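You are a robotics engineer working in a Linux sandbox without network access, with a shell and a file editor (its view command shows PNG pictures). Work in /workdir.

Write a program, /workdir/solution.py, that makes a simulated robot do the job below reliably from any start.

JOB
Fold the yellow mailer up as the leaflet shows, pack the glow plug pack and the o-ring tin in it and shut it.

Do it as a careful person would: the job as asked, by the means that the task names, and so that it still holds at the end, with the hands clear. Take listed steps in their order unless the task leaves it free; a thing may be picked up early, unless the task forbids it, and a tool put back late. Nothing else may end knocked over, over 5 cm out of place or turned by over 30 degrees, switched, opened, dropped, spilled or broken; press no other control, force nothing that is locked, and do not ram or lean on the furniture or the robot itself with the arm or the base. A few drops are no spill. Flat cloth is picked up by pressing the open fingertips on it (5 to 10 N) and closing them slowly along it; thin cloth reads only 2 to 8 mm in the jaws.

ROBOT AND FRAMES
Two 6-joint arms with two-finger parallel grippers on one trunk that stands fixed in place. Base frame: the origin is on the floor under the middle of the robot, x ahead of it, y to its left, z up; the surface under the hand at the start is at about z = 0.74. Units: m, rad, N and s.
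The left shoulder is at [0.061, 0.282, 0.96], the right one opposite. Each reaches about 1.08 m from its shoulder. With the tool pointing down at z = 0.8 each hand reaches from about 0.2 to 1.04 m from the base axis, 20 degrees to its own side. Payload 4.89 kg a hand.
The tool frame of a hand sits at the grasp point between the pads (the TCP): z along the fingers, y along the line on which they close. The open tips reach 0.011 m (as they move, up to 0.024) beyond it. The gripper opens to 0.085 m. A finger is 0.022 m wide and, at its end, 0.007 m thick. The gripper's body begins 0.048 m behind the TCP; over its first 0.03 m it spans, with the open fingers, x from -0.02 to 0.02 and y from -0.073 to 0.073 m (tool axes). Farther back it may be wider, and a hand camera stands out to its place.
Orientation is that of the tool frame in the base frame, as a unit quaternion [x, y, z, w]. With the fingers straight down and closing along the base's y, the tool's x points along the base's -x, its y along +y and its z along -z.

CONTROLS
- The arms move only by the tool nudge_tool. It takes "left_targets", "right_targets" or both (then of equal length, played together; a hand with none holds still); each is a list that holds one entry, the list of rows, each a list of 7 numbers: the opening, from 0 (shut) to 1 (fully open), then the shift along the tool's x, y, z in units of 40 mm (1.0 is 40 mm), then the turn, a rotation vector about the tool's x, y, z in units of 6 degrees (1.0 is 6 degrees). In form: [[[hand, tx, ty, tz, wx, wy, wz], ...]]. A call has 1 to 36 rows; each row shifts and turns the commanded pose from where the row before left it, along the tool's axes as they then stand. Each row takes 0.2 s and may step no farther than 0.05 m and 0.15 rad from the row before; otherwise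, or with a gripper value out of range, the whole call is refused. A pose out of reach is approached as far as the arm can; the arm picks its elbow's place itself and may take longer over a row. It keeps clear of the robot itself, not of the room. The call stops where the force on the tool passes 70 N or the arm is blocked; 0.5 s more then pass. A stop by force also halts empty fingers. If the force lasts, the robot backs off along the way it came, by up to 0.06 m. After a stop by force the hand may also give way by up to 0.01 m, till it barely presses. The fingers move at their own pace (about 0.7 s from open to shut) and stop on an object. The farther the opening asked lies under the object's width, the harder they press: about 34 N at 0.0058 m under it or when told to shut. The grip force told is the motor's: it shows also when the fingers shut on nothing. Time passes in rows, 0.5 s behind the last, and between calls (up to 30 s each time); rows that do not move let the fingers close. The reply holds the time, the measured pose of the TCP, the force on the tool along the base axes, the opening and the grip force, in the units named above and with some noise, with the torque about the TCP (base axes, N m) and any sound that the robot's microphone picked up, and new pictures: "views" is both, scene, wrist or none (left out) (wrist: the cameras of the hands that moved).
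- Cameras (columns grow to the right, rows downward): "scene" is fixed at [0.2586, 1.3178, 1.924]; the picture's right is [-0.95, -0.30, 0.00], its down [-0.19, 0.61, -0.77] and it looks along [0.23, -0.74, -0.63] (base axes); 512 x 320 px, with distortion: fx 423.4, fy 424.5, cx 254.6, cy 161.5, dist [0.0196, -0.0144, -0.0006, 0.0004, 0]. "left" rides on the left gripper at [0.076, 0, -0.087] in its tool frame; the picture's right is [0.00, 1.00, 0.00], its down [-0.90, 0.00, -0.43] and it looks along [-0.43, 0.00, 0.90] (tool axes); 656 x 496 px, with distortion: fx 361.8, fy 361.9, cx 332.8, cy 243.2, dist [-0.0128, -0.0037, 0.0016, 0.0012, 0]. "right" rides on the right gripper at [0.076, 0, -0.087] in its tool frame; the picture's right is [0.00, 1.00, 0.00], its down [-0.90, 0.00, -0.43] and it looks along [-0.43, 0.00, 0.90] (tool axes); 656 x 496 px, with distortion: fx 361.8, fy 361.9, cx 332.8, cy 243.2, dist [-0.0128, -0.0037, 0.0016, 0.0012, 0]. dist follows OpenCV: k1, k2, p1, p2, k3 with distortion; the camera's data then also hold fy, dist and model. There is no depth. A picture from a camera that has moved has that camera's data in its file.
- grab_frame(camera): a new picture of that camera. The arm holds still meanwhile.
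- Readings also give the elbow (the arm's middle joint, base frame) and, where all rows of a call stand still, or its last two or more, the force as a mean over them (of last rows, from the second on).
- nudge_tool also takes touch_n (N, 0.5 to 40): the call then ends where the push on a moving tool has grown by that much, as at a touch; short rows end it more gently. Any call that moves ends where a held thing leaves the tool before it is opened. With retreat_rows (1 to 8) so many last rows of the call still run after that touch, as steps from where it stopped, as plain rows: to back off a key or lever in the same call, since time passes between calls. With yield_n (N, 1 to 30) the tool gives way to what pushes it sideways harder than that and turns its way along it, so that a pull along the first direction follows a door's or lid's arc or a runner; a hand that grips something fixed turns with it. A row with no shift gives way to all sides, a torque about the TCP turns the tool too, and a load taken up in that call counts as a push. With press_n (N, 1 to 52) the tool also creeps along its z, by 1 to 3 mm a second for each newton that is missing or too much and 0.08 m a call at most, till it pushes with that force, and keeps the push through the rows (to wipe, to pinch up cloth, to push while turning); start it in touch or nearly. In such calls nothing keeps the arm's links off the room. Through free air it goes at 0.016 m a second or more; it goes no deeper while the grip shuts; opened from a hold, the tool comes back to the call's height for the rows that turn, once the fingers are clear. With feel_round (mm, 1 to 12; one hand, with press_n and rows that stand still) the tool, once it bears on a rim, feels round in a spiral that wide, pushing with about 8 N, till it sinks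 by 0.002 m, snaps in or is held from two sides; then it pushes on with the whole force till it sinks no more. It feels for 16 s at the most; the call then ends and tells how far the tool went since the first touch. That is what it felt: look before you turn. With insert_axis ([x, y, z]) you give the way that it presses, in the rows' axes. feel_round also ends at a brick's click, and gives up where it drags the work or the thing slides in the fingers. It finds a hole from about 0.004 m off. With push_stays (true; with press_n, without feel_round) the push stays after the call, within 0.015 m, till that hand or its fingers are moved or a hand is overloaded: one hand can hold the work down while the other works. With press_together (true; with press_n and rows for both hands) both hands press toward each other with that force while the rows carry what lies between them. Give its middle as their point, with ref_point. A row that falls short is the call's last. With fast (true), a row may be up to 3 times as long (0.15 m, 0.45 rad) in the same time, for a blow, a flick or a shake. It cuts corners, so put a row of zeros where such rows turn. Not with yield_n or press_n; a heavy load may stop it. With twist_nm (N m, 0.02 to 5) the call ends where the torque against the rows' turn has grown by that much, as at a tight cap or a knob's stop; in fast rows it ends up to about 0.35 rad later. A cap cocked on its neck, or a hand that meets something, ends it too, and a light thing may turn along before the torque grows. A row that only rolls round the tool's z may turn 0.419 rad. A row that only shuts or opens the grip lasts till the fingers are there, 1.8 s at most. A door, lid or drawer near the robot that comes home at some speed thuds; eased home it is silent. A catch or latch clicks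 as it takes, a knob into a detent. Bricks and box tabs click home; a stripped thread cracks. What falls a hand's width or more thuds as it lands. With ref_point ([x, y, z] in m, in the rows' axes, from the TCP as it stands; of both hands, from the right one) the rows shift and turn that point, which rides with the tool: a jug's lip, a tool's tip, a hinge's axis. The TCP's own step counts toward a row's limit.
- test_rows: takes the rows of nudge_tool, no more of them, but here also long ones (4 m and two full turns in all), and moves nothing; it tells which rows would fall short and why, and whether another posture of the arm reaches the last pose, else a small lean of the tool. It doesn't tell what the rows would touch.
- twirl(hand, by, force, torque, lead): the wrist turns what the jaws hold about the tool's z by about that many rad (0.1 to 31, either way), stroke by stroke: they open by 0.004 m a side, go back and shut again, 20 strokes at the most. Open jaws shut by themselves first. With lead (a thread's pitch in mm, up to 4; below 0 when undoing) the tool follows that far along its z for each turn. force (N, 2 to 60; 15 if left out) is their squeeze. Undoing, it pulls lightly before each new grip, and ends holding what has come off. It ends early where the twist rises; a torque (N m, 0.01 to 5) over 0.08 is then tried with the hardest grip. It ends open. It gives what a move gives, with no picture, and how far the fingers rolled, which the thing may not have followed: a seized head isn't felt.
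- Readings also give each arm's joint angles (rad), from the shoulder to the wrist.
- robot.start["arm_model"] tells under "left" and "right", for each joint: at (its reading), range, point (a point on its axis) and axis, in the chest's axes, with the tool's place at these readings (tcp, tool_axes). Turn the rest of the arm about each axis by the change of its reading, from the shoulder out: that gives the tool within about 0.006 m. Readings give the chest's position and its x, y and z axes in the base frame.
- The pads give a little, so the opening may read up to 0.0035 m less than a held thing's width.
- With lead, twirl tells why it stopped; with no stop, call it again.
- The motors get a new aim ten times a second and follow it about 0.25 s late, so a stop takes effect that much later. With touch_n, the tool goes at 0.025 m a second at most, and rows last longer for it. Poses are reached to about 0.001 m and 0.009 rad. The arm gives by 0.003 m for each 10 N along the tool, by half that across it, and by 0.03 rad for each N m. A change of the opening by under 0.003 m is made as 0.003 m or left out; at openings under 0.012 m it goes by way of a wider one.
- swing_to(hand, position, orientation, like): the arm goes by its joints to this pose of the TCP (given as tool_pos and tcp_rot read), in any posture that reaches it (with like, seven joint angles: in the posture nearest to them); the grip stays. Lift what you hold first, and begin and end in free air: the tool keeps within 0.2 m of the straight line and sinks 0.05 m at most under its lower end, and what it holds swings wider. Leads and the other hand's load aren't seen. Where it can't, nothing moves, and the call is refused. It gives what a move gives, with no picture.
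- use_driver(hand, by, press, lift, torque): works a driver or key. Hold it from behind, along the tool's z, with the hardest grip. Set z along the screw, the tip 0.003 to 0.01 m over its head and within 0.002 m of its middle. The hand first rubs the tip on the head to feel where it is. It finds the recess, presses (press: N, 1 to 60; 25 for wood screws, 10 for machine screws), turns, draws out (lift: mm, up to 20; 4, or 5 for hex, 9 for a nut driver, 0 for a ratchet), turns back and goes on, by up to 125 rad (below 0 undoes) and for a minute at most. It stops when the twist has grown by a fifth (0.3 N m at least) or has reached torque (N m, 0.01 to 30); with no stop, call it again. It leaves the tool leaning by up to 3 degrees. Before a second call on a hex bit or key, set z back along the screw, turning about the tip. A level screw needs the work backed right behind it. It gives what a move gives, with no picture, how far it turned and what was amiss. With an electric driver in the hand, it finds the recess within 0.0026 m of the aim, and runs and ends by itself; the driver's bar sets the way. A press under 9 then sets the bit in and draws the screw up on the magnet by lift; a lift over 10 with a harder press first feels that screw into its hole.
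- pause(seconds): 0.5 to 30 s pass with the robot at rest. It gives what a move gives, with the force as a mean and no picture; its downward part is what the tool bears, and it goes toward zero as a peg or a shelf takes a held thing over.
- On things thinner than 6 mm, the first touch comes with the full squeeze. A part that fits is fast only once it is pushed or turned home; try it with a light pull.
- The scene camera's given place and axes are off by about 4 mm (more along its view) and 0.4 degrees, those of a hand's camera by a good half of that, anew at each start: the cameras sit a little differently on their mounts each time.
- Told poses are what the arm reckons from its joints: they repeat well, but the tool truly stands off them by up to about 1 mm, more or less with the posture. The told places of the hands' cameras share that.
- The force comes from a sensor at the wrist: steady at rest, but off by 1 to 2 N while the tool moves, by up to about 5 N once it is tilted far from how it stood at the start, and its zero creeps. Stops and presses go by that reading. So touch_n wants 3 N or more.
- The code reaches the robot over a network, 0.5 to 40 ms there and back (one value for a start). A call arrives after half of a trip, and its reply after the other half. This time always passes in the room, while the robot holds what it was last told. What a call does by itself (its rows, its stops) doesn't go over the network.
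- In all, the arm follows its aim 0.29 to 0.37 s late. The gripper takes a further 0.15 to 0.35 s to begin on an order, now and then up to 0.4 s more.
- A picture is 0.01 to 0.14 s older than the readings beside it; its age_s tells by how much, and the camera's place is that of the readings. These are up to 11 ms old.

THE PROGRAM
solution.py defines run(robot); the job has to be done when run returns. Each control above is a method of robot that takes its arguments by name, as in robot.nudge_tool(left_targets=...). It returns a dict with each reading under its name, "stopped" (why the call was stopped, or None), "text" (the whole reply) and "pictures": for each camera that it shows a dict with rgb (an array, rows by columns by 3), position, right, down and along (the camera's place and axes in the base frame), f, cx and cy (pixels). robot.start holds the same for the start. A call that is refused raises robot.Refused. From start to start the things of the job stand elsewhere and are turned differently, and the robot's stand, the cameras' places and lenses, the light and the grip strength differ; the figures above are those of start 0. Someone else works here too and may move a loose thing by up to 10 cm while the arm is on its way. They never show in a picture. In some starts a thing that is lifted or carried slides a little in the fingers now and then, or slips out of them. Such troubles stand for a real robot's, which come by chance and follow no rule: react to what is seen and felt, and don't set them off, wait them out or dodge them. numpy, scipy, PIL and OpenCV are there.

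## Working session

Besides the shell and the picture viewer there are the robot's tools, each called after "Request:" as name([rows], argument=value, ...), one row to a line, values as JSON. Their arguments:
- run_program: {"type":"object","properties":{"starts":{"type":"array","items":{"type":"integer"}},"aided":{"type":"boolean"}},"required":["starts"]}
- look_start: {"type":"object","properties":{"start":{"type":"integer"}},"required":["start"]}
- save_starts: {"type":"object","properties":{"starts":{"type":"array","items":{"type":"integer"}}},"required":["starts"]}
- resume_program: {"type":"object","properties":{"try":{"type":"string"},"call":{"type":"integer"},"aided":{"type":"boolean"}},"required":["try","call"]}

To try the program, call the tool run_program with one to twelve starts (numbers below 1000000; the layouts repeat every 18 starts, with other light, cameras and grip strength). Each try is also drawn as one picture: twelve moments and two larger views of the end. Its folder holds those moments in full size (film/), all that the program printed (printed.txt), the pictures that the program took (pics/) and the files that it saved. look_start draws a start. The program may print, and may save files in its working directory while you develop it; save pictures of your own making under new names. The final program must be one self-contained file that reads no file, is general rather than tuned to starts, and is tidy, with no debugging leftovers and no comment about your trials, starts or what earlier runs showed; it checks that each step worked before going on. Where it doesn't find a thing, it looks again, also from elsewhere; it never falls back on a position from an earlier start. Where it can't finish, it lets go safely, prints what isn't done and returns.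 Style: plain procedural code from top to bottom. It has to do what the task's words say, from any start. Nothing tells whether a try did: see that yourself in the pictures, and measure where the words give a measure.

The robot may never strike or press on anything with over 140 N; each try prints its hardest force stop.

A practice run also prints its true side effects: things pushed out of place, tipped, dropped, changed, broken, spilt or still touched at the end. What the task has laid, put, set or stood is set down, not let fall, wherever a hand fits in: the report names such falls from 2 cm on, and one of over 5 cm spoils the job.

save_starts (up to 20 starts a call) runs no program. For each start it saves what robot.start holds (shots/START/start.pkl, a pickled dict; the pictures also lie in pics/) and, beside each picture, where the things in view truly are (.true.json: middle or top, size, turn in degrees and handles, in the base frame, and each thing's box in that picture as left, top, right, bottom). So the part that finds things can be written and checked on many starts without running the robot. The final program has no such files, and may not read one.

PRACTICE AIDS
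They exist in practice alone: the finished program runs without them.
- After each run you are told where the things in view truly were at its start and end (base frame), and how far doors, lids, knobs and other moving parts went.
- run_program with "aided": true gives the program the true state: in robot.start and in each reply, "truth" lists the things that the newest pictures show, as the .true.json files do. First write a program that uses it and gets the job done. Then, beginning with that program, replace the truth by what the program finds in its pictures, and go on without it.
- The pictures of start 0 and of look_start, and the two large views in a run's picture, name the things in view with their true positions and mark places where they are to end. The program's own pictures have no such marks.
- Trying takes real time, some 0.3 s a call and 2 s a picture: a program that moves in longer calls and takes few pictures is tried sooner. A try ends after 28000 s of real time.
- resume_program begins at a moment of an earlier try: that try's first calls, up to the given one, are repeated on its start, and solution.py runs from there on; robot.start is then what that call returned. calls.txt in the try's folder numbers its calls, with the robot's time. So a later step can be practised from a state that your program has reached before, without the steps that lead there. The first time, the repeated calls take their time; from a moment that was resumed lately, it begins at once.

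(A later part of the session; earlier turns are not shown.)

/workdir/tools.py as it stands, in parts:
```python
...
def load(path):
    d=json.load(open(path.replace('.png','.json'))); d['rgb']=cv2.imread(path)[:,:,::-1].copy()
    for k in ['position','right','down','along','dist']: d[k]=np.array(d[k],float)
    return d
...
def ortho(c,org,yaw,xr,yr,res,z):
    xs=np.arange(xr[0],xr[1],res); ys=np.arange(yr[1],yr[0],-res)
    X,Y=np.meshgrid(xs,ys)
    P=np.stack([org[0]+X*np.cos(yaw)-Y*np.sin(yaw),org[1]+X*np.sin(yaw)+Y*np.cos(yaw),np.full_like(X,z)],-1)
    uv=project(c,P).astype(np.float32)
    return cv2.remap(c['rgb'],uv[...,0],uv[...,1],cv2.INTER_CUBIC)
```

```bash
cd /workdir && ls && cat core.py && cat ops.py && cat tools.py && cat mont.py && tail -60 solution.py
```

```text
core.py
lib0.py
lib1.py
mont.py
ops.py
pics
runs
shots
solution.py
start0
tmp
tools.py
import numpy as np
import cv2
from scipy.spatial.transform import Rotation as Rot

np.set_printoptions(suppress=True, precision=1)
HANDS = ('left', 'right')
UP = np.array([0, 0, 1.0])
rad, deg = np.radians, np.degrees
S = {}


def sind(a): return np.sin(rad(a))
def cosd(a): return np.cos(rad(a))
def turn(v): return Rot.from_rotvec(rad(np.array(v, float))).as_matrix()


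def measured(h):
    st = S['st']
    return 1000 * np.array(st[h + '_tool_pos'], float), Rot.from_quat(st[h + '_tcp_rot']).as_matrix()


def force(h):
    return S['axes'].T @ np.array(S['st'][h + '_contact_force'], float)


def begin(robot):
    S.update(robot=robot, st=robot.start, org=np.array([0, 0, 740.0]), axes=turn([0, 0, -90]), T={})
    S['cmd'] = {h: measured(h) for h in HANDS}
    S['gap'] = {h: float(np.clip(1000 * robot.start[h + '_width'], 0, 85)) for h in HANDS}
    note(robot.start)


def call(name, **kw):
    st = getattr(S['robot'], name)(**kw)
    note(st)
    if name != 'grab_frame':
        S['st'] = st
        if st['stopped'] and 'as was asked' not in st['stopped']: print('   stopped:', st['stopped'])
    return st


def reach(gap):
    return np.interp(gap, [0, 8, 17, 34, 51, 68, 85], [23.9, 24.6, 24.6, 23.3, 20.9, 16.9, 11.1])


def attitude(roll, lx, ly):
    return turn([-ly, lx, 0]) @ turn([0, 0, roll]) @ np.array([[0, -1, 0], [-1, 0, 0], [0, 0, -1.0]])


def to_pose(w):
    R = S['axes'] @ attitude(*w[3:6])
    return S['org'] + S['axes'] @ np.array(w[:3], float) - R[:, 2] * reach(w[6]), R


def to_way(p, R, gap):
    A = S['axes'].T @ R
    back = -A[:, 2]
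    lean = deg(np.arccos(np.clip(back[2], -1, 1))) * back[:2] / max(np.hypot(*back[:2]), 1e-9)
    cam = turn([lean[1], -lean[0], 0]) @ A[:, 0]
    tip = S['axes'].T @ (p + R[:, 2] * reach(gap) - S['org'])
    return np.array([*tip, deg(np.arctan2(cam[0], -cam[1])), *lean, gap])


def aim(h):
    return to_way(*S['cmd'][h], S['gap'][h])


def where(h):
    return to_way(*measured(h), S['gap'][h])


def rows_for(ways, step):
    here = {h: aim(h) for h in ways}
    poses = {h: [S['cmd'][h] + (S['gap'][h],)] for h in ways}
    for k in range(len(next(iter(ways.values())))):
        n = 1
        for h in ways:
            d = np.array(ways[h][k], float) - here[h]
            swing = np.hypot(d[4], d[5]) + abs(d[3])
            n = max(n, (np.linalg.norm(d[:3]) + 0.4 * np.hypot(d[4], d[5])) / step, swing / 7.5)
        n = int(np.ceil(n))
        for h in ways:
            goal = np.array(ways[h][k], float)
            for i in range(1, n + 1):
                w = here[h] + (goal - here[h]) * i / n
                poses[h].append(to_pose(w) + (w[6],))
            here[h] = goal
    rows = {h: [[b[2] / 85, *(a[1].T @ (b[0] - a[0]) / 40), *(deg(Rot.from_matrix(a[1].T @ b[1]).as_rotvec()) / 6)]
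                for a, b in zip(poses[h], poses[h][1:])] for h in ways}
    return rows, poses


def move(ways, step=35, **kw):
    rows, poses = rows_for(ways, step)
    total = len(next(iter(rows.values())))
    for i in range(0, total, 36):
        st = call('nudge_tool', **{h + '_targets': [rows[h][i:i + 36]] for h in rows}, **kw)
        for h in ways:
            p, R, S['gap'][h] = poses[h][min(i + 36, total)]
            S['cmd'][h] = (p, R)
            mp, mR = measured(h)
            if st['stopped']:
                S['cmd'][h] = (mp, R if Rot.from_matrix(R.T @ mR).magnitude() < 0.015 else mR)
        if st['stopped']:
            return False
    return True


def go(h, *ways, **kw):
    return move({h: list(ways)}, **kw)


def shift(h, d, **kw):
    return go(h, aim(h) + np.array([*d, 0, 0, 0, 0]), **kw)


def settle(*hands):
    """In free air: take the commanded pose from the readings."""
    for h in hands:
        S['cmd'][h] = measured(h)


def still(h, n=3, gap=None, **kw):
    if gap is not None: S['gap'][h] = gap
    return call('nudge_tool', **{h + '_targets': [[[S['gap'][h] / 85, 0, 0, 0, 0, 0, 0]] * n]}, **kw)


def corner(P, n, roll, lx, ly, gap=0):
    """The waypoint at which the part of the fingertips that leads along n lies at P."""
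    g = gap / 2
    pts = np.array([[a * x, b * (g + y), z] for x, y, z in ((11, 6.2, 0), (7, 12.5, -5.5)) for a in (1, -1) for b in (1, -1)])
    pts = pts @ attitude(roll, lx, ly).T
    lead = pts @ (np.array(n, float) / np.linalg.norm(n))
    return np.array([*(np.array(P, float) - pts[lead > lead.max() - 0.05].mean(0)), roll, lx, ly, gap])


def press(h, newton):
    down = S['cmd'][h][1].T @ -UP
    still(h, 8, press_n=newton, push_stays=True, insert_axis=list(down))


def hold(h, x, y, roll, lx, ly, gap=0, newton=35, z=3, via=110):
    w = corner((x, y, z + 4), -UP, roll, lx, ly, gap)
    go(h, w + [0, 0, via, 0, 0, 0, 0], w)
    press(h, newton)


def unhold(h, rise=110):
    shift(h, (0, 0, 30), step=15)
    settle(h)
    shift(h, (0, 0, rise - 30))


# ---- development aids
def note(st):
    if st.get('truth'):
        S['T'] = {t['name'].replace('yellow mailer ', ''): t for t in st['truth']}


def true_frame():
    T = S['T']
    m = T['yellow mailer']
    ys = [m['yaw']]
    for n, o in (('right outer wall', 90), ('left outer wall', -90), ('front wall', -180), ('back wall', 0)):
        if n in T: ys.append(m['yaw'] + (deg(np.arctan2(T[n]['axis'][1], T[n]['axis'][0])) + o - m['yaw'] + 180) % 360 - 180)
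    ys = [y for y in ys if abs(y - m['yaw']) < 2]
    if 'right outer wall' in T and 'left outer wall' in T:
        d = np.array(T['right outer wall']['pivot']) - T['left outer wall']['pivot']
        ys += [m['yaw'] + (deg(np.arctan2(d[1], d[0])) - m['yaw'] + 180) % 360 - 180] * 2
    S['org'] = np.array([m['centre'][0] * 1000, m['centre'][1] * 1000, 740])
    S['axes'] = turn([0, 0, np.mean(ys)])


def angles():
    T = S['T']
    if 'yellow mailer' not in T: return ''
    short = lambda n: ''.join(w[0] for w in n.split()) if ' ' in n else n
    m = T['yellow mailer']
    A = turn([0, 0, m['yaw']])
    loc = lambda p: A.T @ (np.array(p) - m['centre']) * 1000
    out = {short(n): T[n]['now'] for n in sorted(T) if 'now' in T[n]}
    for side in ('left', 'right'):
        if 'bw' not in out and side + ' back ear' in T:
            p = loc(T[side + ' back ear']['pivot']); out['bw~'] = deg(np.arctan2(p[2], p[1] - 51.4))
        if 'lid' not in out and side + ' lid wing' in T:
            b = out.get('bw', out.get('bw~', 0)); p = loc(T[side + ' lid wing']['pivot'])
            out['lid~'] = deg(np.arctan2(p[2] - 59.4 * sind(b), p[1] - 51.4 - 59.4 * cosd(b))) - b
    d = S['axes'].T @ (np.array(m['centre']) * 1000 - S['org'])
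    return ' '.join(f'{k}={v:.0f}' for k, v in out.items() if abs(v) > 0.9) + f" |d{d[:2]} {m['yaw']:.0f} t{m['tilt']}"


def show(tag, *hs):
    print(tag, *[f"{h[0]}:{where(h)[:3]} F{force(h)}" for h in hs], angles())


def snap(*cams):
    for c in cams: call('grab_frame', camera=c)


def drag(h, side, goal, yaw):
    """Turn and slide the flat blank by its side wall."""
    w = np.array([side * 113, 0, 8, 90 * side, 0, 0, 85])
    go(h, w + [0, 0, 90, 0, 0, 0, 0], w)
    shift(h, (0, 0, -12), step=2, touch_n=3)
    still(h, 5, press_n=14)
    w = aim(h)
    org0, yaw0 = S['org'].copy(), deg(np.arctan2(S['axes'][1, 0], S['axes'][0, 0]))
    n = int(np.ceil(max(np.linalg.norm(goal - org0[:2]) / 10, abs(yaw - yaw0) / 3, 1)))
    poses = []
    for t in np.linspace(0, 1, n + 1):
        S['org'] = org0 + t * np.array([*(goal - org0[:2]), 0])
        S['axes'] = turn([0, 0, yaw0 + t * (yaw - yaw0)])
        poses.append(to_pose(w))
    rows = [[w[6] / 85, *(a[1].T @ (b[0] - a[0]) / 40), *(deg(Rot.from_matrix(a[1].T @ b[1]).as_rotvec()) / 6)] for a, b in zip(poses, poses[1:])]
    for i in range(0, n, 36):
        call('nudge_tool', **{h + '_targets': [rows[i:i + 36]]}, press_n=14)
    S['cmd'][h] = poses[-1]
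    unhold(h, 90)


def seat(h, P, inward, newton):
    """Stand the shut fingertips on the table beside the cut edge at P and push on that edge."""
    roll = 0 if inward[0] else 90
    inward = np.array([*inward, 0.0])
    w = corner(np.array([*P, 5.0]) - 7 * inward, inward, roll, 0, 0)
    go(h, w + [0, 0, 80, 0, 0, 0, 0], w)
    shift(h, (0, 0, -10), step=2, touch_n=3)
    shift(h, 7.5 * inward, step=3)
    for _ in range(12):
        push = -force(h) @ inward
        if push > newton - 1:
            return True
        shift(h, inward * np.clip((newton - push) / 3, 0.7, 2))
    return False


def arc(h, inward, radius, angles, shorten=0):
    w = aim(h)
    go(h, *[w + [*(np.array(inward) * (radius - (radius - shorten * min(a / 20, 1)) * cosd(a))), (radius - shorten * min(a / 20, 1)) * sind(a), 0, 0, 0, 0] for a in angles])


def on_wall(side, x, a, r, roll, lx, ly, gap=0):
    """Fingertips on the outer face of the front (side -1) or back (+1) wall."""
    n = np.array([0, -side * sind(a), cosd(a)])
    return corner(np.array([x, side * (51.4 + r * cosd(a)), 1.4 + r * sind(a)]) - 1.4 * n, n, roll, lx, ly, gap)


def front_wall():
    hold('left', -10, 30, -45, -25, 0, newton=40)
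    true_frame()
    seat('right', (25, -110.5), (0, 1), 11)
    arc('right', (0, 1), 59, range(5, 66, 5))
    show('lifted', 'right')
    go('right', [25, -130, 58, 0, 0, 0, 0], [25, -130, 20, 0, 20, -20, 0])
    settle('right'); true_frame()
    go('right', on_wall(-1, 35, 20, 50, 0, 20, -30), *[on_wall(-1, 35, a, 50, 0, 20, min(0, (a - 100) / 2)) for a in range(40, 131, 10)], on_wall(-1, 35, 132, 50, 0, 20, 0), step=6)
    show('over', 'right')
    go('right', *[on_wall(-1, 35, a, 50, 0, 20, -10) for a in (115, 100, 85, 75)], [35, -100, 120, 0, 0, 0, 0], step=12)
    show('front', 'right')
    unhold('left')


def back_wall():
    true_frame()
    hold('left', -25, -8, -45, -10, 0, newton=30)
    go('right', [120, 0, 120, 0, 0, 0, 0])
    seat('right', (20, 263), (0, -1), 5)
    show('seated', 'right')
    w = aim('right')
    for part in ((1, 2, 4, 7, 10, 15, 20, 25, 30), (35, 40, 45, 50, 55, 60), (65,70,75,80,85,90)):
        go('right', *[w + [0, -(211.6 - (211.6 - min(a, 20) * 0.12) * cosd(a)), (211.6 - min(a, 20) * 0.12) * sind(a), 0, 0, 0, 0] for a in part])
        show(f'a{part[-1]}', 'right')
    go('right', *[w + [0, -(211.6 - r * cosd(a)), r * sind(a), 0, 0, 0, 0] for a, r in ((80,209),(70,209.5),(60,210.5),(50,213),(45,218),(40,225))])
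    show('free')
import numpy as np, cv2, json, glob
def load(path):
    d=json.load(open(path.replace('.png','.json'))); d['rgb']=cv2.imread(path)[:,:,::-1].copy()
    for k in ['position','right','down','along','dist']: d[k]=np.array(d[k],float)
    return d
def project(c,P):
    P=np.asarray(P,float); q=P-c['position']
    z=q@c['along']; x=q@c['right']/z; y=q@c['down']/z
    k1,k2,p1,p2,k3=c['dist']; r2=x*x+y*y; f=1+k1*r2+k2*r2*r2+k3*r2**3
    xd=x*f+2*p1*x*y+p2*(r2+2*x*x); yd=y*f+p1*(r2+2*y*y)+2*p2*x*y
    return np.stack([c['f']*xd+c['cx'],c['fy']*yd+c['cy']],-1)
def ortho(c,org,yaw,xr,yr,res,z):
    xs=np.arange(xr[0],xr[1],res); ys=np.arange(yr[1],yr[0],-res)
    X,Y=np.meshgrid(xs,ys)
    P=np.stack([org[0]+X*np.cos(yaw)-Y*np.sin(yaw),org[1]+X*np.sin(yaw)+Y*np.cos(yaw),np.full_like(X,z)],-1)
    uv=project(c,P).astype(np.float32)
    return cv2.remap(c['rgb'],uv[...,0],uv[...,1],cv2.INTER_CUBIC)
import sys,glob,cv2,numpy as np
# mont.py run [first] [count] [cols] [pattern]
r=sorted(glob.glob(f'/workdir/runs/{int(sys.argv[1]):03d}_*'))[0]
pat=sys.argv[5] if len(sys.argv)>5 else '*'
f=[x for x in sorted(glob.glob(r+f'/pics/{pat}.png')) if '/000_' not in x]
a=int(sys.argv[2]) if len(sys.argv)>2 else 0; n=int(sys.argv[3]) if len(sys.argv)>3 else 6; cols=int(sys.argv[4]) if len(sys.argv)>4 else 3
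f=f[a:][:n]
W,H=(520,393) if cols>2 else (656,496)
if cols>3: W,H=400,302
ims=[]
for x in f:
    i=cv2.imread(x)
    i=cv2.resize(i,(W,int(i.shape[0]*W/i.shape[1])),interpolation=cv2.INTER_AREA if i.shape[1]>W else cv2.INTER_CUBIC)
    o=np.zeros((H,W,3),np.uint8); o[:min(H,i.shape[0])]=i[:H]
    cv2.putText(o,x.split('/')[-1][:-4],(4,16),0,0.55,(0,0,255),2); ims.append(o)
while len(ims)%cols: ims.append(np.zeros((H,W,3),np.uint8))
cv2.imwrite('/workdir/tmp/a.png',np.vstack([np.hstack(ims[i:i+cols]) for i in range(0,len(ims),cols)]))
    w = corner(np.array([*P, 5.0]) - 7 * inward, inward, roll, 0, 0)
    go(h, w + [0, 0, 80, 0, 0, 0, 0], w)
    shift(h, (0, 0, -10), step=2, touch_n=3)
    shift(h, 7.5 * inward, step=3)
    for _ in range(12):
        push = -force(h) @ inward
        if push > newton - 1:
            return True
        shift(h, inward * np.clip((newton - push) / 3, 0.7, 2))
    return False


def arc(h, inward, radius, angles, shorten=0):
    w = aim(h)
    go(h, *[w + [*(np.array(inward) * (radius - (radius - shorten * min(a / 20, 1)) * cosd(a))), (radius - shorten * min(a / 20, 1)) * sind(a), 0, 0, 0, 0] for a in angles])


def on_wall(side, x, a, r, roll, lx, ly, gap=0):
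    """Fingertips on the outer face of the front (side -1) or back (+1) wall."""
    n = np.array([0, -side * sind(a), cosd(a)])
    return corner(np.array([x, side * (51.4 + r * cosd(a)), 1.4 + r * sind(a)]) - 1.4 * n, n, roll, lx, ly, gap)


def front_wall():
    hold('left', -10, 30, -45, -25, 0, newton=40)
    true_frame()
    seat('right', (25, -110.5), (0, 1), 11)
    arc('right', (0, 1), 59, range(5, 66, 5))
    show('lifted', 'right')
    go('right', [25, -130, 58, 0, 0, 0, 0], [25, -130, 20, 0, 20, -20, 0])
    settle('right'); true_frame()
    go('right', on_wall(-1, 35, 20, 50, 0, 20, -30), *[on_wall(-1, 35, a, 50, 0, 20, min(0, (a - 100) / 2)) for a in range(40, 131, 10)], on_wall(-1, 35, 132, 50, 0, 20, 0), step=6)
    show('over', 'right')
    go('right', *[on_wall(-1, 35, a, 50, 0, 20, -10) for a in (115, 100, 85, 75)], [35, -100, 120, 0, 0, 0, 0], step=12)
    show('front', 'right')
    unhold('left')


def back_wall():
    true_frame()
    hold('left', -25, -8, -45, -10, 0, newton=30)
    go('right', [120, 0, 120, 0, 0, 0, 0])
    seat('right', (20, 263), (0, -1), 5)
    show('seated', 'right')
    w = aim('right')
    for part in ((1, 2, 4, 7, 10, 15, 20, 25, 30), (35, 40, 45, 50, 55, 60), (65,70,75,80,85,90)):
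        go('right', *[w + [0, -(211.6 - (211.6 - min(a, 20) * 0.12) * cosd(a)), (211.6 - min(a, 20) * 0.12) * sind(a), 0, 0, 0, 0] for a in part])
        show(f'a{part[-1]}', 'right')
    go('right', *[w + [0, -(211.6 - r * cosd(a)), r * sind(a), 0, 0, 0, 0] for a, r in ((80,209),(70,209.5),(60,210.5),(50,213),(45,218),(40,225))])
    show('free')

def run(robot):
    begin(robot); true_frame()
    drag('right', 1, np.array([570,-20.]), -70); show('drag')
    true_frame()
    drag('right', 1, np.array([560,0.]), -90); show('drag')
    true_frame()
    go('right',[150,-100,120,0,0,0,0])
    front_wall()
    back_wall()
```

View /workdir/start0/pics/000_scene.png

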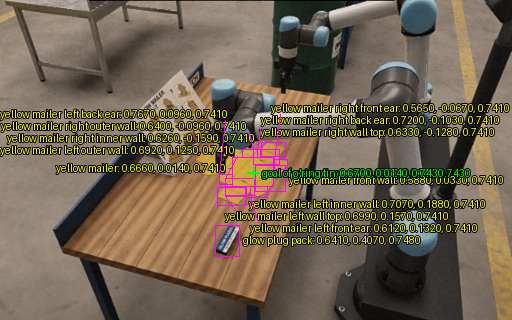

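```bash
cd /workdir && ls runs tmp pics && cat runs/013_*/printed.txt | head -50 && cat runs/013_*/calls.txt | head -70
```

```text
pics:

runs:
002_start4
003_start4
004_start16
005_start16
006_start16
007_start16
008_start16
009_start16
009_start34
009_start8
010_start16
011_start16
012_start16
013_start16

tmp:
a.png
b.png
m_left0.png
m_left1.png
m_right0.png
m_right1.png
m_scene0.png
m_scene1.png
drag  |d[-2.  17.8] -77 t0
   stopped: stopped in row 2 (right hand): the held thing left the tool; the commanded pose is now the measured one
drag  |d[1. 9.] -89 t0
lifted r:[ 25.1 -88.3  48. ] F[ 0.1 -0.6 -0.5]  |d[0. 0.] -89 t0
over r:[ 28.4 -30.7  42.1] F[ 0.5 -0.3  0. ]  |d[0. 0.] -89 t0
front r:[  34.5 -100.2  120.4] F[ 0.5 -0.1 -0.2]  |d[0. 0.] -89 t0
seated r:[ 19.2 269.3   0.1] F[ 0.   4.9 -0.1]  |d[0. 0.] -89 t0
a30 r:[ 18.8 237.5 104.5] F[ 0.4 -0.2 -0.5] lid=2 |d[0. 0.] -89 t0
a60 r:[ 18.4 160.8 180.9] F[ 0.3  0.1 -0.6] lid=2 |d[0. 0.] -89 t0
a90 r:[ 19.1  56.6 209.3] F[ 0.5 -0.3 -0.3] lid=2 |d[0. 0.] -89 t0
free  |d[0. 0.] -89 t0
1 3.9 s nudge_tool
2 5.3 s nudge_tool
3 6.9 s nudge_tool
4 8.9 s nudge_tool
5 9.9 s nudge_tool
6 10.9 s nudge_tool
7 12.3 s nudge_tool
8 13.9 s nudge_tool
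9 15.5 s nudge_tool
10 17.1 s nudge_tool
11 17.9 s nudge_tool
12 18.9 s nudge_tool
13 21.9 s nudge_tool
14 25.3 s nudge_tool
15 27.5 s nudge_tool
16 31.2 s nudge_tool
17 32.7 s nudge_tool
18 33.9 s nudge_tool
19 34.7 s nudge_tool
20 38.1 s nudge_tool
21 42.7 s nudge_tool
22 49.5 s nudge_tool
23 53.1 s nudge_tool
24 54.1 s nudge_tool
25 55.3 s nudge_tool
26 57.1 s nudge_tool
27 59.2 s nudge_tool
28 60.6 s nudge_tool
29 64.2 s nudge_tool
30 65.2 s nudge_tool
31 66.4 s nudge_tool
32 67.2 s nudge_tool
33 68.0 s nudge_tool
34 68.8 s nudge_tool
35 69.6 s nudge_tool
36 70.4 s nudge_tool
37 72.8 s nudge_tool
38 74.6 s nudge_tool
39 76.4 s nudge_tool
40 79.0 s nudge_tool
```

View /workdir/runs/003_start4/pics/018_left.png

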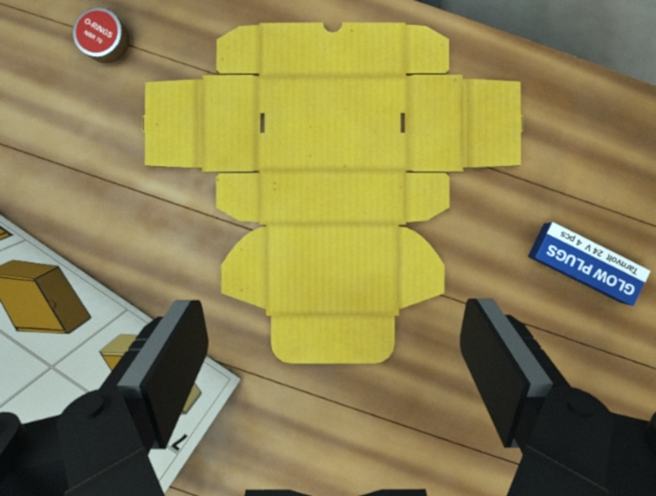

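```bash
cd /workdir && python -c "
import json,pickle
t=json.load(open('shots/16/pics/000_scene.true.json')) if __import__('os').path.exists('shots/16/pics/000_scene.true.json') else None
import glob
print(glob.glob('shots/16/pics/*'))
for f in glob.glob('shots/16/pics/*.true.json'):
    t=json.load(open(f))
    t=t if isinstance(t,list) else t.get('things',t)
    for x in t:
        if x['name'] in ('yellow mailer lid','yellow mailer','yellow mailer tuck flap','yellow mailer right inner wall') or 'mailer' not in x['name']: print(x)
"
cat > tmp/ov.py <<'E'
import sys; sys.path.insert(0,'/workdir')
from tools import *
import glob
out=[]
for s in map(int,sys.argv[1:]):
    acc=[]
    for cam in ('left','right','scene'):
        c=load(glob.glob(f'/workdir/shots/{s}/pics/*{cam}.png')[0])
        o=ortho(c,(0,0),-np.pi/2,(-0.8,0.8),(0.3,1.2),0.004,0.74)
        acc.append(o)
    out.append(np.hstack(acc))
cv2.imwrite('/workdir/tmp/a.png',np.vstack(out)[:,:,::-1])
E
python tmp/ov.py 16 10 4 1
```

```text
['shots/16/pics/000_scene.png', 'shots/16/pics/000_left.json', 'shots/16/pics/000_left.png', 'shots/16/pics/000_scene.json', 'shots/16/pics/000_scene.true.json', 'shots/16/pics/000_right.true.json', 'shots/16/pics/000_right.png', 'shots/16/pics/000_left.true.json', 'shots/16/pics/000_right.json']
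{'name': 'yellow mailer', 'centre': [0.612, 0.0, 0.741], 'size': [0.166, 0.103, 0.003], 'yaw': -89.0, 'tilt': 0, 'foot_top_z': [0.74, 0.743], 'box': [289, 157, 358, 218]}
{'name': 'glow plug pack', 'centre': [0.701, 0.25, 0.748], 'size': [0.118, 0.042, 0.017], 'yaw': -83.0, 'tilt': 0, 'foot_top_z': [0.74, 0.757], 'box': [212, 218, 256, 273]}
{'name': 'o-ring tin', 'centre': [0.539, -0.286, 0.748], 'size': [0.054, 0.054, 0.017], 'yaw': -61.0, 'tilt': 0, 'foot_top_z': [0.74, 0.757], 'box': [382, 118, 403, 135]}
{'name': 'yellow mailer right inner wall', 'centre': [0.616, -0.178, 0.741], 'handles': [[0.617, -0.199, 0.741]], 'moves': 'turns', 'axis': [-1.0, -0.02, 0.0], 'pivot': [0.616, -0.149, 0.741], 'now': -0.0, 'shut_open': [90.0, 0.0], 'box': [328, 130, 341, 143]}
{'name': 'yellow mailer', 'centre': [0.612, 0.0, 0.741], 'size': [0.166, 0.103, 0.003], 'yaw': -89.0, 'tilt': 0, 'foot_top_z': [0.74, 0.743], 'box': [582, 1, 673, 119]}
{'name': 'glow plug pack', 'centre': [0.701, 0.25, 0.748], 'size': [0.118, 0.042, 0.017], 'yaw': -83.0, 'tilt': 0, 'foot_top_z': [0.74, 0.757]}
{'name': 'o-ring tin', 'centre': [0.539, -0.286, 0.748], 'size': [0.054, 0.054, 0.017], 'yaw': -61.0, 'tilt': 0, 'foot_top_z': [0.74, 0.757], 'box': [376, -18, 429, 2]}
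{'name': 'yellow mailer right inner wall', 'centre': [0.616, -0.178, 0.741], 'handles': [[0.617, -0.199, 0.741]], 'moves': 'turns', 'axis': [-1.0, -0.02, 0.0], 'pivot': [0.616, -0.149, 0.741], 'now': -0.0, 'shut_open': [90.0, 0.0], 'box': [468, 6, 545, 115]}
{'name': 'yellow mailer', 'centre': [0.612, 0.0, 0.741], 'size': [0.166, 0.103, 0.003], 'yaw': -89.0, 'tilt': 0, 'foot_top_z': [0.74, 0.743], 'box': [40, 196, 196, 277]}
{'name': 'glow plug pack', 'centre': [0.701, 0.25, 0.748], 'size': [0.118, 0.042, 0.017], 'yaw': -83.0, 'tilt': 0, 'foot_top_z': [0.74, 0.757], 'box': [279, 281, 373, 324]}
{'name': 'o-ring tin', 'centre': [0.539, -0.286, 0.748], 'size': [0.054, 0.054, 0.017], 'yaw': -61.0, 'tilt': 0, 'foot_top_z': [0.74, 0.757]}
{'name': 'yellow mailer right inner wall', 'centre': [0.616, -0.178, 0.741], 'handles': [[0.617, -0.199, 0.741]], 'moves': 'turns', 'axis': [-1.0, -0.02, 0.0], 'pivot': [0.616, -0.149, 0.741], 'now': -0.0, 'shut_open': [90.0, 0.0], 'box': [-6, 221, 19, 276]}
```

View /workdir/tmp/a.png

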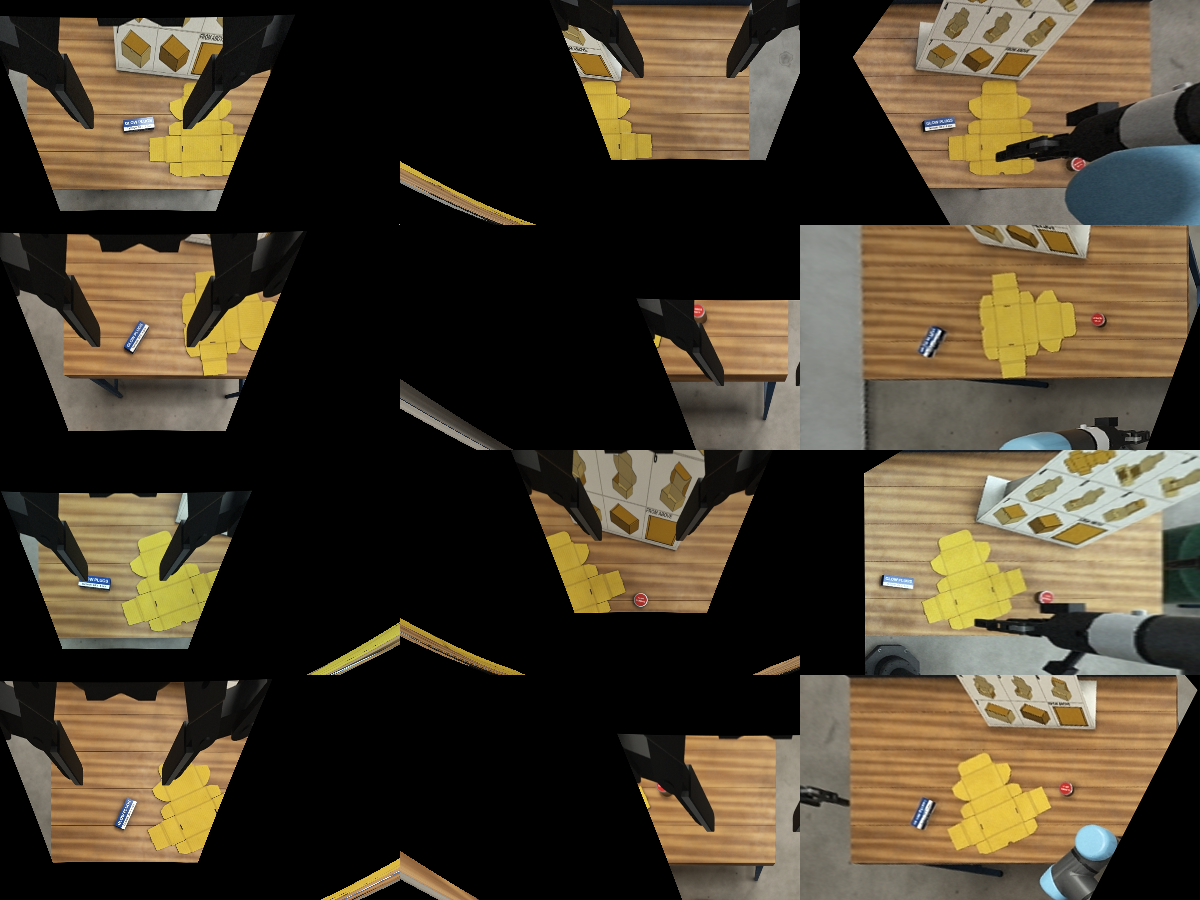

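```bash
cd /workdir && python - <<'E'
import json,glob
for s in range(18):
    zs=set()
    for f in glob.glob(f'shots/{s}/pics/*.true.json'):
        t=json.load(open(f)); t=t if isinstance(t,list) else t.get('things',t)
        for x in t:
            if x['name']=='yellow mailer': zs.add((tuple(x['foot_top_z']),tuple(x['centre'][:2]),x['yaw']))
    print(s,zs)
E
cat > core.py <<'E'
import numpy as np
import cv2
from scipy.spatial.transform import Rotation as Rot

np.set_printoptions(suppress=True, precision=1)
HANDS = ('left', 'right')
UP = np.array([0, 0, 1.0])
rad, deg = np.radians, np.degrees
S = {}


def sind(a): return np.sin(rad(a))
def cosd(a): return np.cos(rad(a))
def turn(v): return Rot.from_rotvec(rad(np.array(v, float))).as_matrix()
def wrap(a): return (a + 180) % 360 - 180
def hand(side): return 'right' if side > 0 else 'left'


def set_frame(x, y, yaw):
    S.update(org=np.array([x, y, 740.0]), yaw=yaw, axes=turn([0, 0, yaw]))


def measured(h):
    st = S['st']
    return 1000 * np.array(st[h + '_tool_pos'], float), Rot.from_quat(st[h + '_tcp_rot']).as_matrix()


def force(h):
    return S['axes'].T @ np.array(S['st'][h + '_contact_force'], float)


def width(h):
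    return 1000 * S['st'][h + '_width']


def begin(robot):
    S.update(robot=robot, st=robot.start, T={})
    set_frame(0, 0, -90)
    S['cmd'] = {h: measured(h) for h in HANDS}
    S['gap'] = {h: float(np.clip(width(h), 0, 85)) for h in HANDS}
    note(robot.start)


def call(name, **kw):
    st = getattr(S['robot'], name)(**kw)
    S['calls'] = S.get('calls', 0) + 1
    note(st)
    if name != 'grab_frame':
        S['st'] = st
        if st['stopped'] and 'as was asked' not in st['stopped']: print('   stopped:', st['stopped'][:150])
    return st


def reach(gap):
    return np.interp(gap, [0, 8, 17, 34, 51, 68, 85], [23.9, 24.6, 24.6, 23.3, 20.9, 16.9, 11.1])


def attitude(roll, lx, ly):
    return turn([-ly, lx, 0]) @ turn([0, 0, roll]) @ np.array([[0, -1, 0], [-1, 0, 0], [0, 0, -1.0]])


def to_pose(w):
    R = S['axes'] @ attitude(*w[3:6])
    return S['org'] + S['axes'] @ np.array(w[:3], float) - R[:, 2] * reach(w[6]), R, w[6]


def to_way(p, R, gap):
    A = S['axes'].T @ R
    back = -A[:, 2]
    lean = deg(np.arccos(np.clip(back[2], -1, 1))) * back[:2] / max(np.hypot(*back[:2]), 1e-9)
    cam = turn([lean[1], -lean[0], 0]) @ A[:, 0]
    tip = S['axes'].T @ (p + R[:, 2] * reach(gap) - S['org'])
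    return np.array([*tip, deg(np.arctan2(cam[0], -cam[1])), *lean, gap])


def aim(h):
    return to_way(*S['cmd'][h], S['gap'][h])


def where(h):
    return to_way(*measured(h), S['gap'][h])


def play(poses, **kw):
    """Run through lists of (position, axes, gap), one for each hand that moves. False if the call was stopped."""
    rows = {}
    for h, line in poses.items():
        rows[h] = [[b[2] / 85, *(a[1].T @ (b[0] - a[0]) / 40), *(deg(Rot.from_matrix(a[1].T @ b[1]).as_rotvec()) / 6)]
                   for a, b in zip([S['cmd'][h]] + line, line)]
    total = len(line)
    for i in range(0, total, 36):
        st = call('nudge_tool', **{h + '_targets': [rows[h][i:i + 36]] for h in rows}, **kw)
        for h in poses:
            p, R, S['gap'][h] = poses[h][min(i + 36, total) - 1]
            S['cmd'][h] = (p, R)
            if st['stopped']:
                mp, mR = measured(h)
                S['cmd'][h] = (mp, R if Rot.from_matrix(R.T @ mR).magnitude() < 0.015 else mR)
        if st['stopped']:
            return False
    return True


def move(ways, step=35, **kw):
    here = {h: aim(h) for h in ways}
    poses = {h: [] for h in ways}
    for goals in zip(*ways.values()):
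        goals = dict(zip(ways, np.array(goals, float)))
        n = 1
        for h in ways:
            d = goals[h] - here[h]
            lean = np.hypot(d[4], d[5])
            n = max(n, int(np.ceil(max((np.linalg.norm(d[:3]) + 0.4 * lean) / step, (lean + abs(d[3])) / 7.5))))
        for h in ways:
            poses[h] += [to_pose(here[h] + (goals[h] - here[h]) * i / n) for i in range(1, n + 1)]
        here = goals
    return play(poses, **kw)


def go(h, *ways, **kw):
    return move({h: ways}, **kw)


def moved(w, d):
    return np.array(w, float) + [*d, 0, 0, 0, 0]


def shift(h, d, **kw):
    return go(h, moved(aim(h), d), **kw)


def mirror(side, w):
    return np.array(w, float) * [side, 1, 1, side, side, 1, 1]


def settle(*hands):
    """In free air: take the commanded pose from the readings."""
    for h in hands:
        S['cmd'][h] = measured(h)


def still(h, n=3, gap=None, **kw):
    if gap is not None: S['gap'][h] = gap
    return call('nudge_tool', **{h + '_targets': [[[S['gap'][h] / 85, 0, 0, 0, 0, 0, 0]] * n]}, **kw)


def corner(P, n, roll, lx, ly, gap=0):
    """The waypoint at which the part of the fingertips that leads along n lies at P."""
    g = gap / 2
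    pts = np.array([[a * x, b * (g + y), z] for x, y, z in ((11, 6.2, 0), (7, 12.5, -5.5)) for a in (1, -1) for b in (1, -1)])
    pts = pts @ attitude(roll, lx, ly).T
    lead = pts @ (np.array(n, float) / np.linalg.norm(n))
    return np.array([*(np.array(P, float) - pts[lead > lead.max() - 0.05].mean(0)), roll, lx, ly, gap])


def press(h, newton):
    down = S['cmd'][h][1].T @ -UP
    still(h, 8, press_n=newton, push_stays=True, insert_axis=list(down))


def hold(h, x, y, roll, lx, ly, gap=0, newton=30, z=3, via=110):
    w = corner((x, y, z + 4), -UP, roll, lx, ly, gap)
    go(h, moved(w, (0, 0, via)), w)
    press(h, newton)


def unhold(h, *ways):
    shift(h, (0, 0, 30), step=15)
    settle(h)
    if ways: go(h, *ways)
E
cat > dev.py <<'E'


# ---- development aids
def note(st):
    if st.get('truth'):
        S['T'] = {t['name'].replace('yellow mailer ', ''): t for t in st['truth']}


def true_frame():
    T = S['T']
    m = T['yellow mailer']
    ys = [m['yaw']]
    for n, o in (('right outer wall', 90), ('left outer wall', -90), ('front wall', -180), ('back wall', 0)):
        if n in T: ys.append(m['yaw'] + wrap(deg(np.arctan2(T[n]['axis'][1], T[n]['axis'][0])) + o - m['yaw']))
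    ys = [y for y in ys if abs(y - m['yaw']) < 2]
    if 'right outer wall' in T and 'left outer wall' in T:
        d = np.array(T['right outer wall']['pivot']) - T['left outer wall']['pivot']
        ys += [m['yaw'] + wrap(deg(np.arctan2(d[1], d[0])) - m['yaw'])] * 2
    set_frame(m['centre'][0] * 1000, m['centre'][1] * 1000, np.mean(ys))


def angles():
    T = S['T']
    if 'yellow mailer' not in T: return ''
    short = lambda n: ''.join(w[0] for w in n.split()) if ' ' in n else n
    m = T['yellow mailer']
    A = turn([0, 0, m['yaw']])
    loc = lambda p: A.T @ (np.array(p) - m['centre']) * 1000
    out = {short(n): T[n]['now'] for n in sorted(T) if 'now' in T[n]}
    for side in ('left', 'right'):
        if 'bw' not in out and side + ' back ear' in T:
            p = loc(T[side + ' back ear']['pivot']); out['bw~'] = deg(np.arctan2(p[2], p[1] - 51.4))
        if 'lid' not in out and side + ' lid wing' in T:
            b = out.get('bw', out.get('bw~', 0)); p = loc(T[side + ' lid wing']['pivot'])
            out['lid~'] = deg(np.arctan2(p[2] - 59.4 * sind(b), p[1] - 51.4 - 59.4 * cosd(b))) - b
    d = S['axes'].T @ (np.array(m['centre']) * 1000 - S['org'])
    return ' '.join(f'{k}={v:.0f}' for k, v in out.items() if abs(v) > 1.5) + f" |d{d[:2]} {wrap(m['yaw'] - S['yaw']):.0f} t{m['tilt']}"


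def show(tag, *hs):
    print(f"[{S.get('calls', 0)}]", tag, *[f"{h[0]}:{np.round(where(h)[:3]).astype(int)} F{force(h)}" for h in hs], angles())


def snap(*cams):
    for c in cams: call('grab_frame', camera=c)
E
cat > ops.py <<'E'


def drag(goal, yaw, along):
    """Slide and turn the flat blank under both hands, which stand on a line through its base in the direction along."""
    roll = wrap(along - S['yaw'])
    ways = {hand(s): np.array([s * 100 * cosd(roll), s * 100 * sind(roll), 7, roll, 0, 0, 0]) for s in (-1, 1)}
    move({h: [moved(w, (0, 0, 90)), w] for h, w in ways.items()})
    move({h: [w] * 5 for h, w in ways.items()}, press_n=10)
    show('pressed', 'left', 'right')
    start = np.array([*S['org'][:2], S['yaw']])
    change = np.array([*goal, yaw]) - start
    n = int(np.ceil(max(np.linalg.norm(change[:2]) / 12, abs(change[2]) / 4, 2)))
    poses = {h: [] for h in HANDS}
    for i in range(1, n + 1):
        set_frame(*(start + change * i / n))
        for h in HANDS:
            poses[h].append(to_pose(ways[h]))
    play(poses, press_n=10)
    show('dragged', 'left', 'right')
    move({h: [moved(w, (0, 0, 30)), moved(w, (0, 0, 100))] for h, w in ways.items()})
    settle(*HANDS)


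def on_wall(side, x, a, r, roll, lx, ly, gap=0):
    """Fingertips on the outer face of the front (side -1) or back (+1) wall."""
    n = np.array([0, -side * sind(a), cosd(a)])
    return corner(np.array([x, side * (51.4 + r * cosd(a)), 1.4 + r * sind(a)]) - 1.4 * n, n, roll, lx, ly, gap)


def rod(a, r=185):
    return np.array([45, 51.4 + r * cosd(a), r * sind(a), 0, 58, 0, 0])


def back_wall():
    move({'left': [[-30, -92, 60, -90, 0, 0, 0], [-30, -92, 6, -90, 0, 0, 0]],
          'right': [moved(rod(7), (70, 0, 80)), moved(rod(7), (70, 0, 0))]})
    shift('left', (0, 3, -23), step=3)
    show('rocked', 'left'); snap('scene', 'right')
    go('right', rod(7), step=15)
    show('under', 'right')
    shift('left', (0, -3, 23), step=3)
    show('lowered', 'right')
    hold('left', -35, -18, -45, -35, -35, via=40)
    show('held', 'left'); snap('scene')
    for part in (range(10, 51, 5), range(55, 101, 5)):
        go('right', *[rod(a) for a in part])
        show('rod', 'right')
    snap('scene')
E
cat > main.py <<'E'


def run(robot):
    begin(robot); true_frame()
    drag((448 + 50, 0), -90, -90)
    true_frame()
    back_wall()
E
cat > mk.sh <<'E'
cd /workdir && cat core.py dev.py ops.py ${1:-main.py} > solution.py && python -m py_compile solution.py
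E
sh mk.sh
```

```text
0 {((0.74, 0.743), (0.666, 0.014), -103.0)}
1 {((0.74, 0.743), (0.625, 0.003), -66.0)}
2 {((0.74, 0.743), (0.774, -0.042), -28.0)}
3 {((0.74, 0.743), (0.633, -0.12), -104.0)}
4 {((0.74, 0.743), (0.61, 0.107), -71.0)}
5 {((0.74, 0.743), (0.752, -0.023), -56.0)}
6 {((0.74, 0.743), (0.767, -0.021), 172.0)}
7 {((0.74, 0.743), (0.611, 0.102), -101.0)}
8 {((0.74, 0.743), (0.603, -0.12), -95.0)}
9 {((0.74, 0.743), (0.696, -0.153), -13.0)}
10 {((0.74, 0.743), (0.808, -0.043), -175.0)}
11 {((0.74, 0.743), (0.614, 0.056), -108.0)}
12 {((0.74, 0.743), (0.615, 0.136), -170.0)}
13 {((0.74, 0.743), (0.689, 0.016), 78.0)}
14 {((0.74, 0.743), (0.748, 0.013), 119.0)}
15 {((0.74, 0.743), (0.759, 0.137), 86.0)}
16 {((0.74, 0.743), (0.612, 0.0), -89.0)}
17 {((0.74, 0.743), (0.659, -0.109), 70.0)}
```

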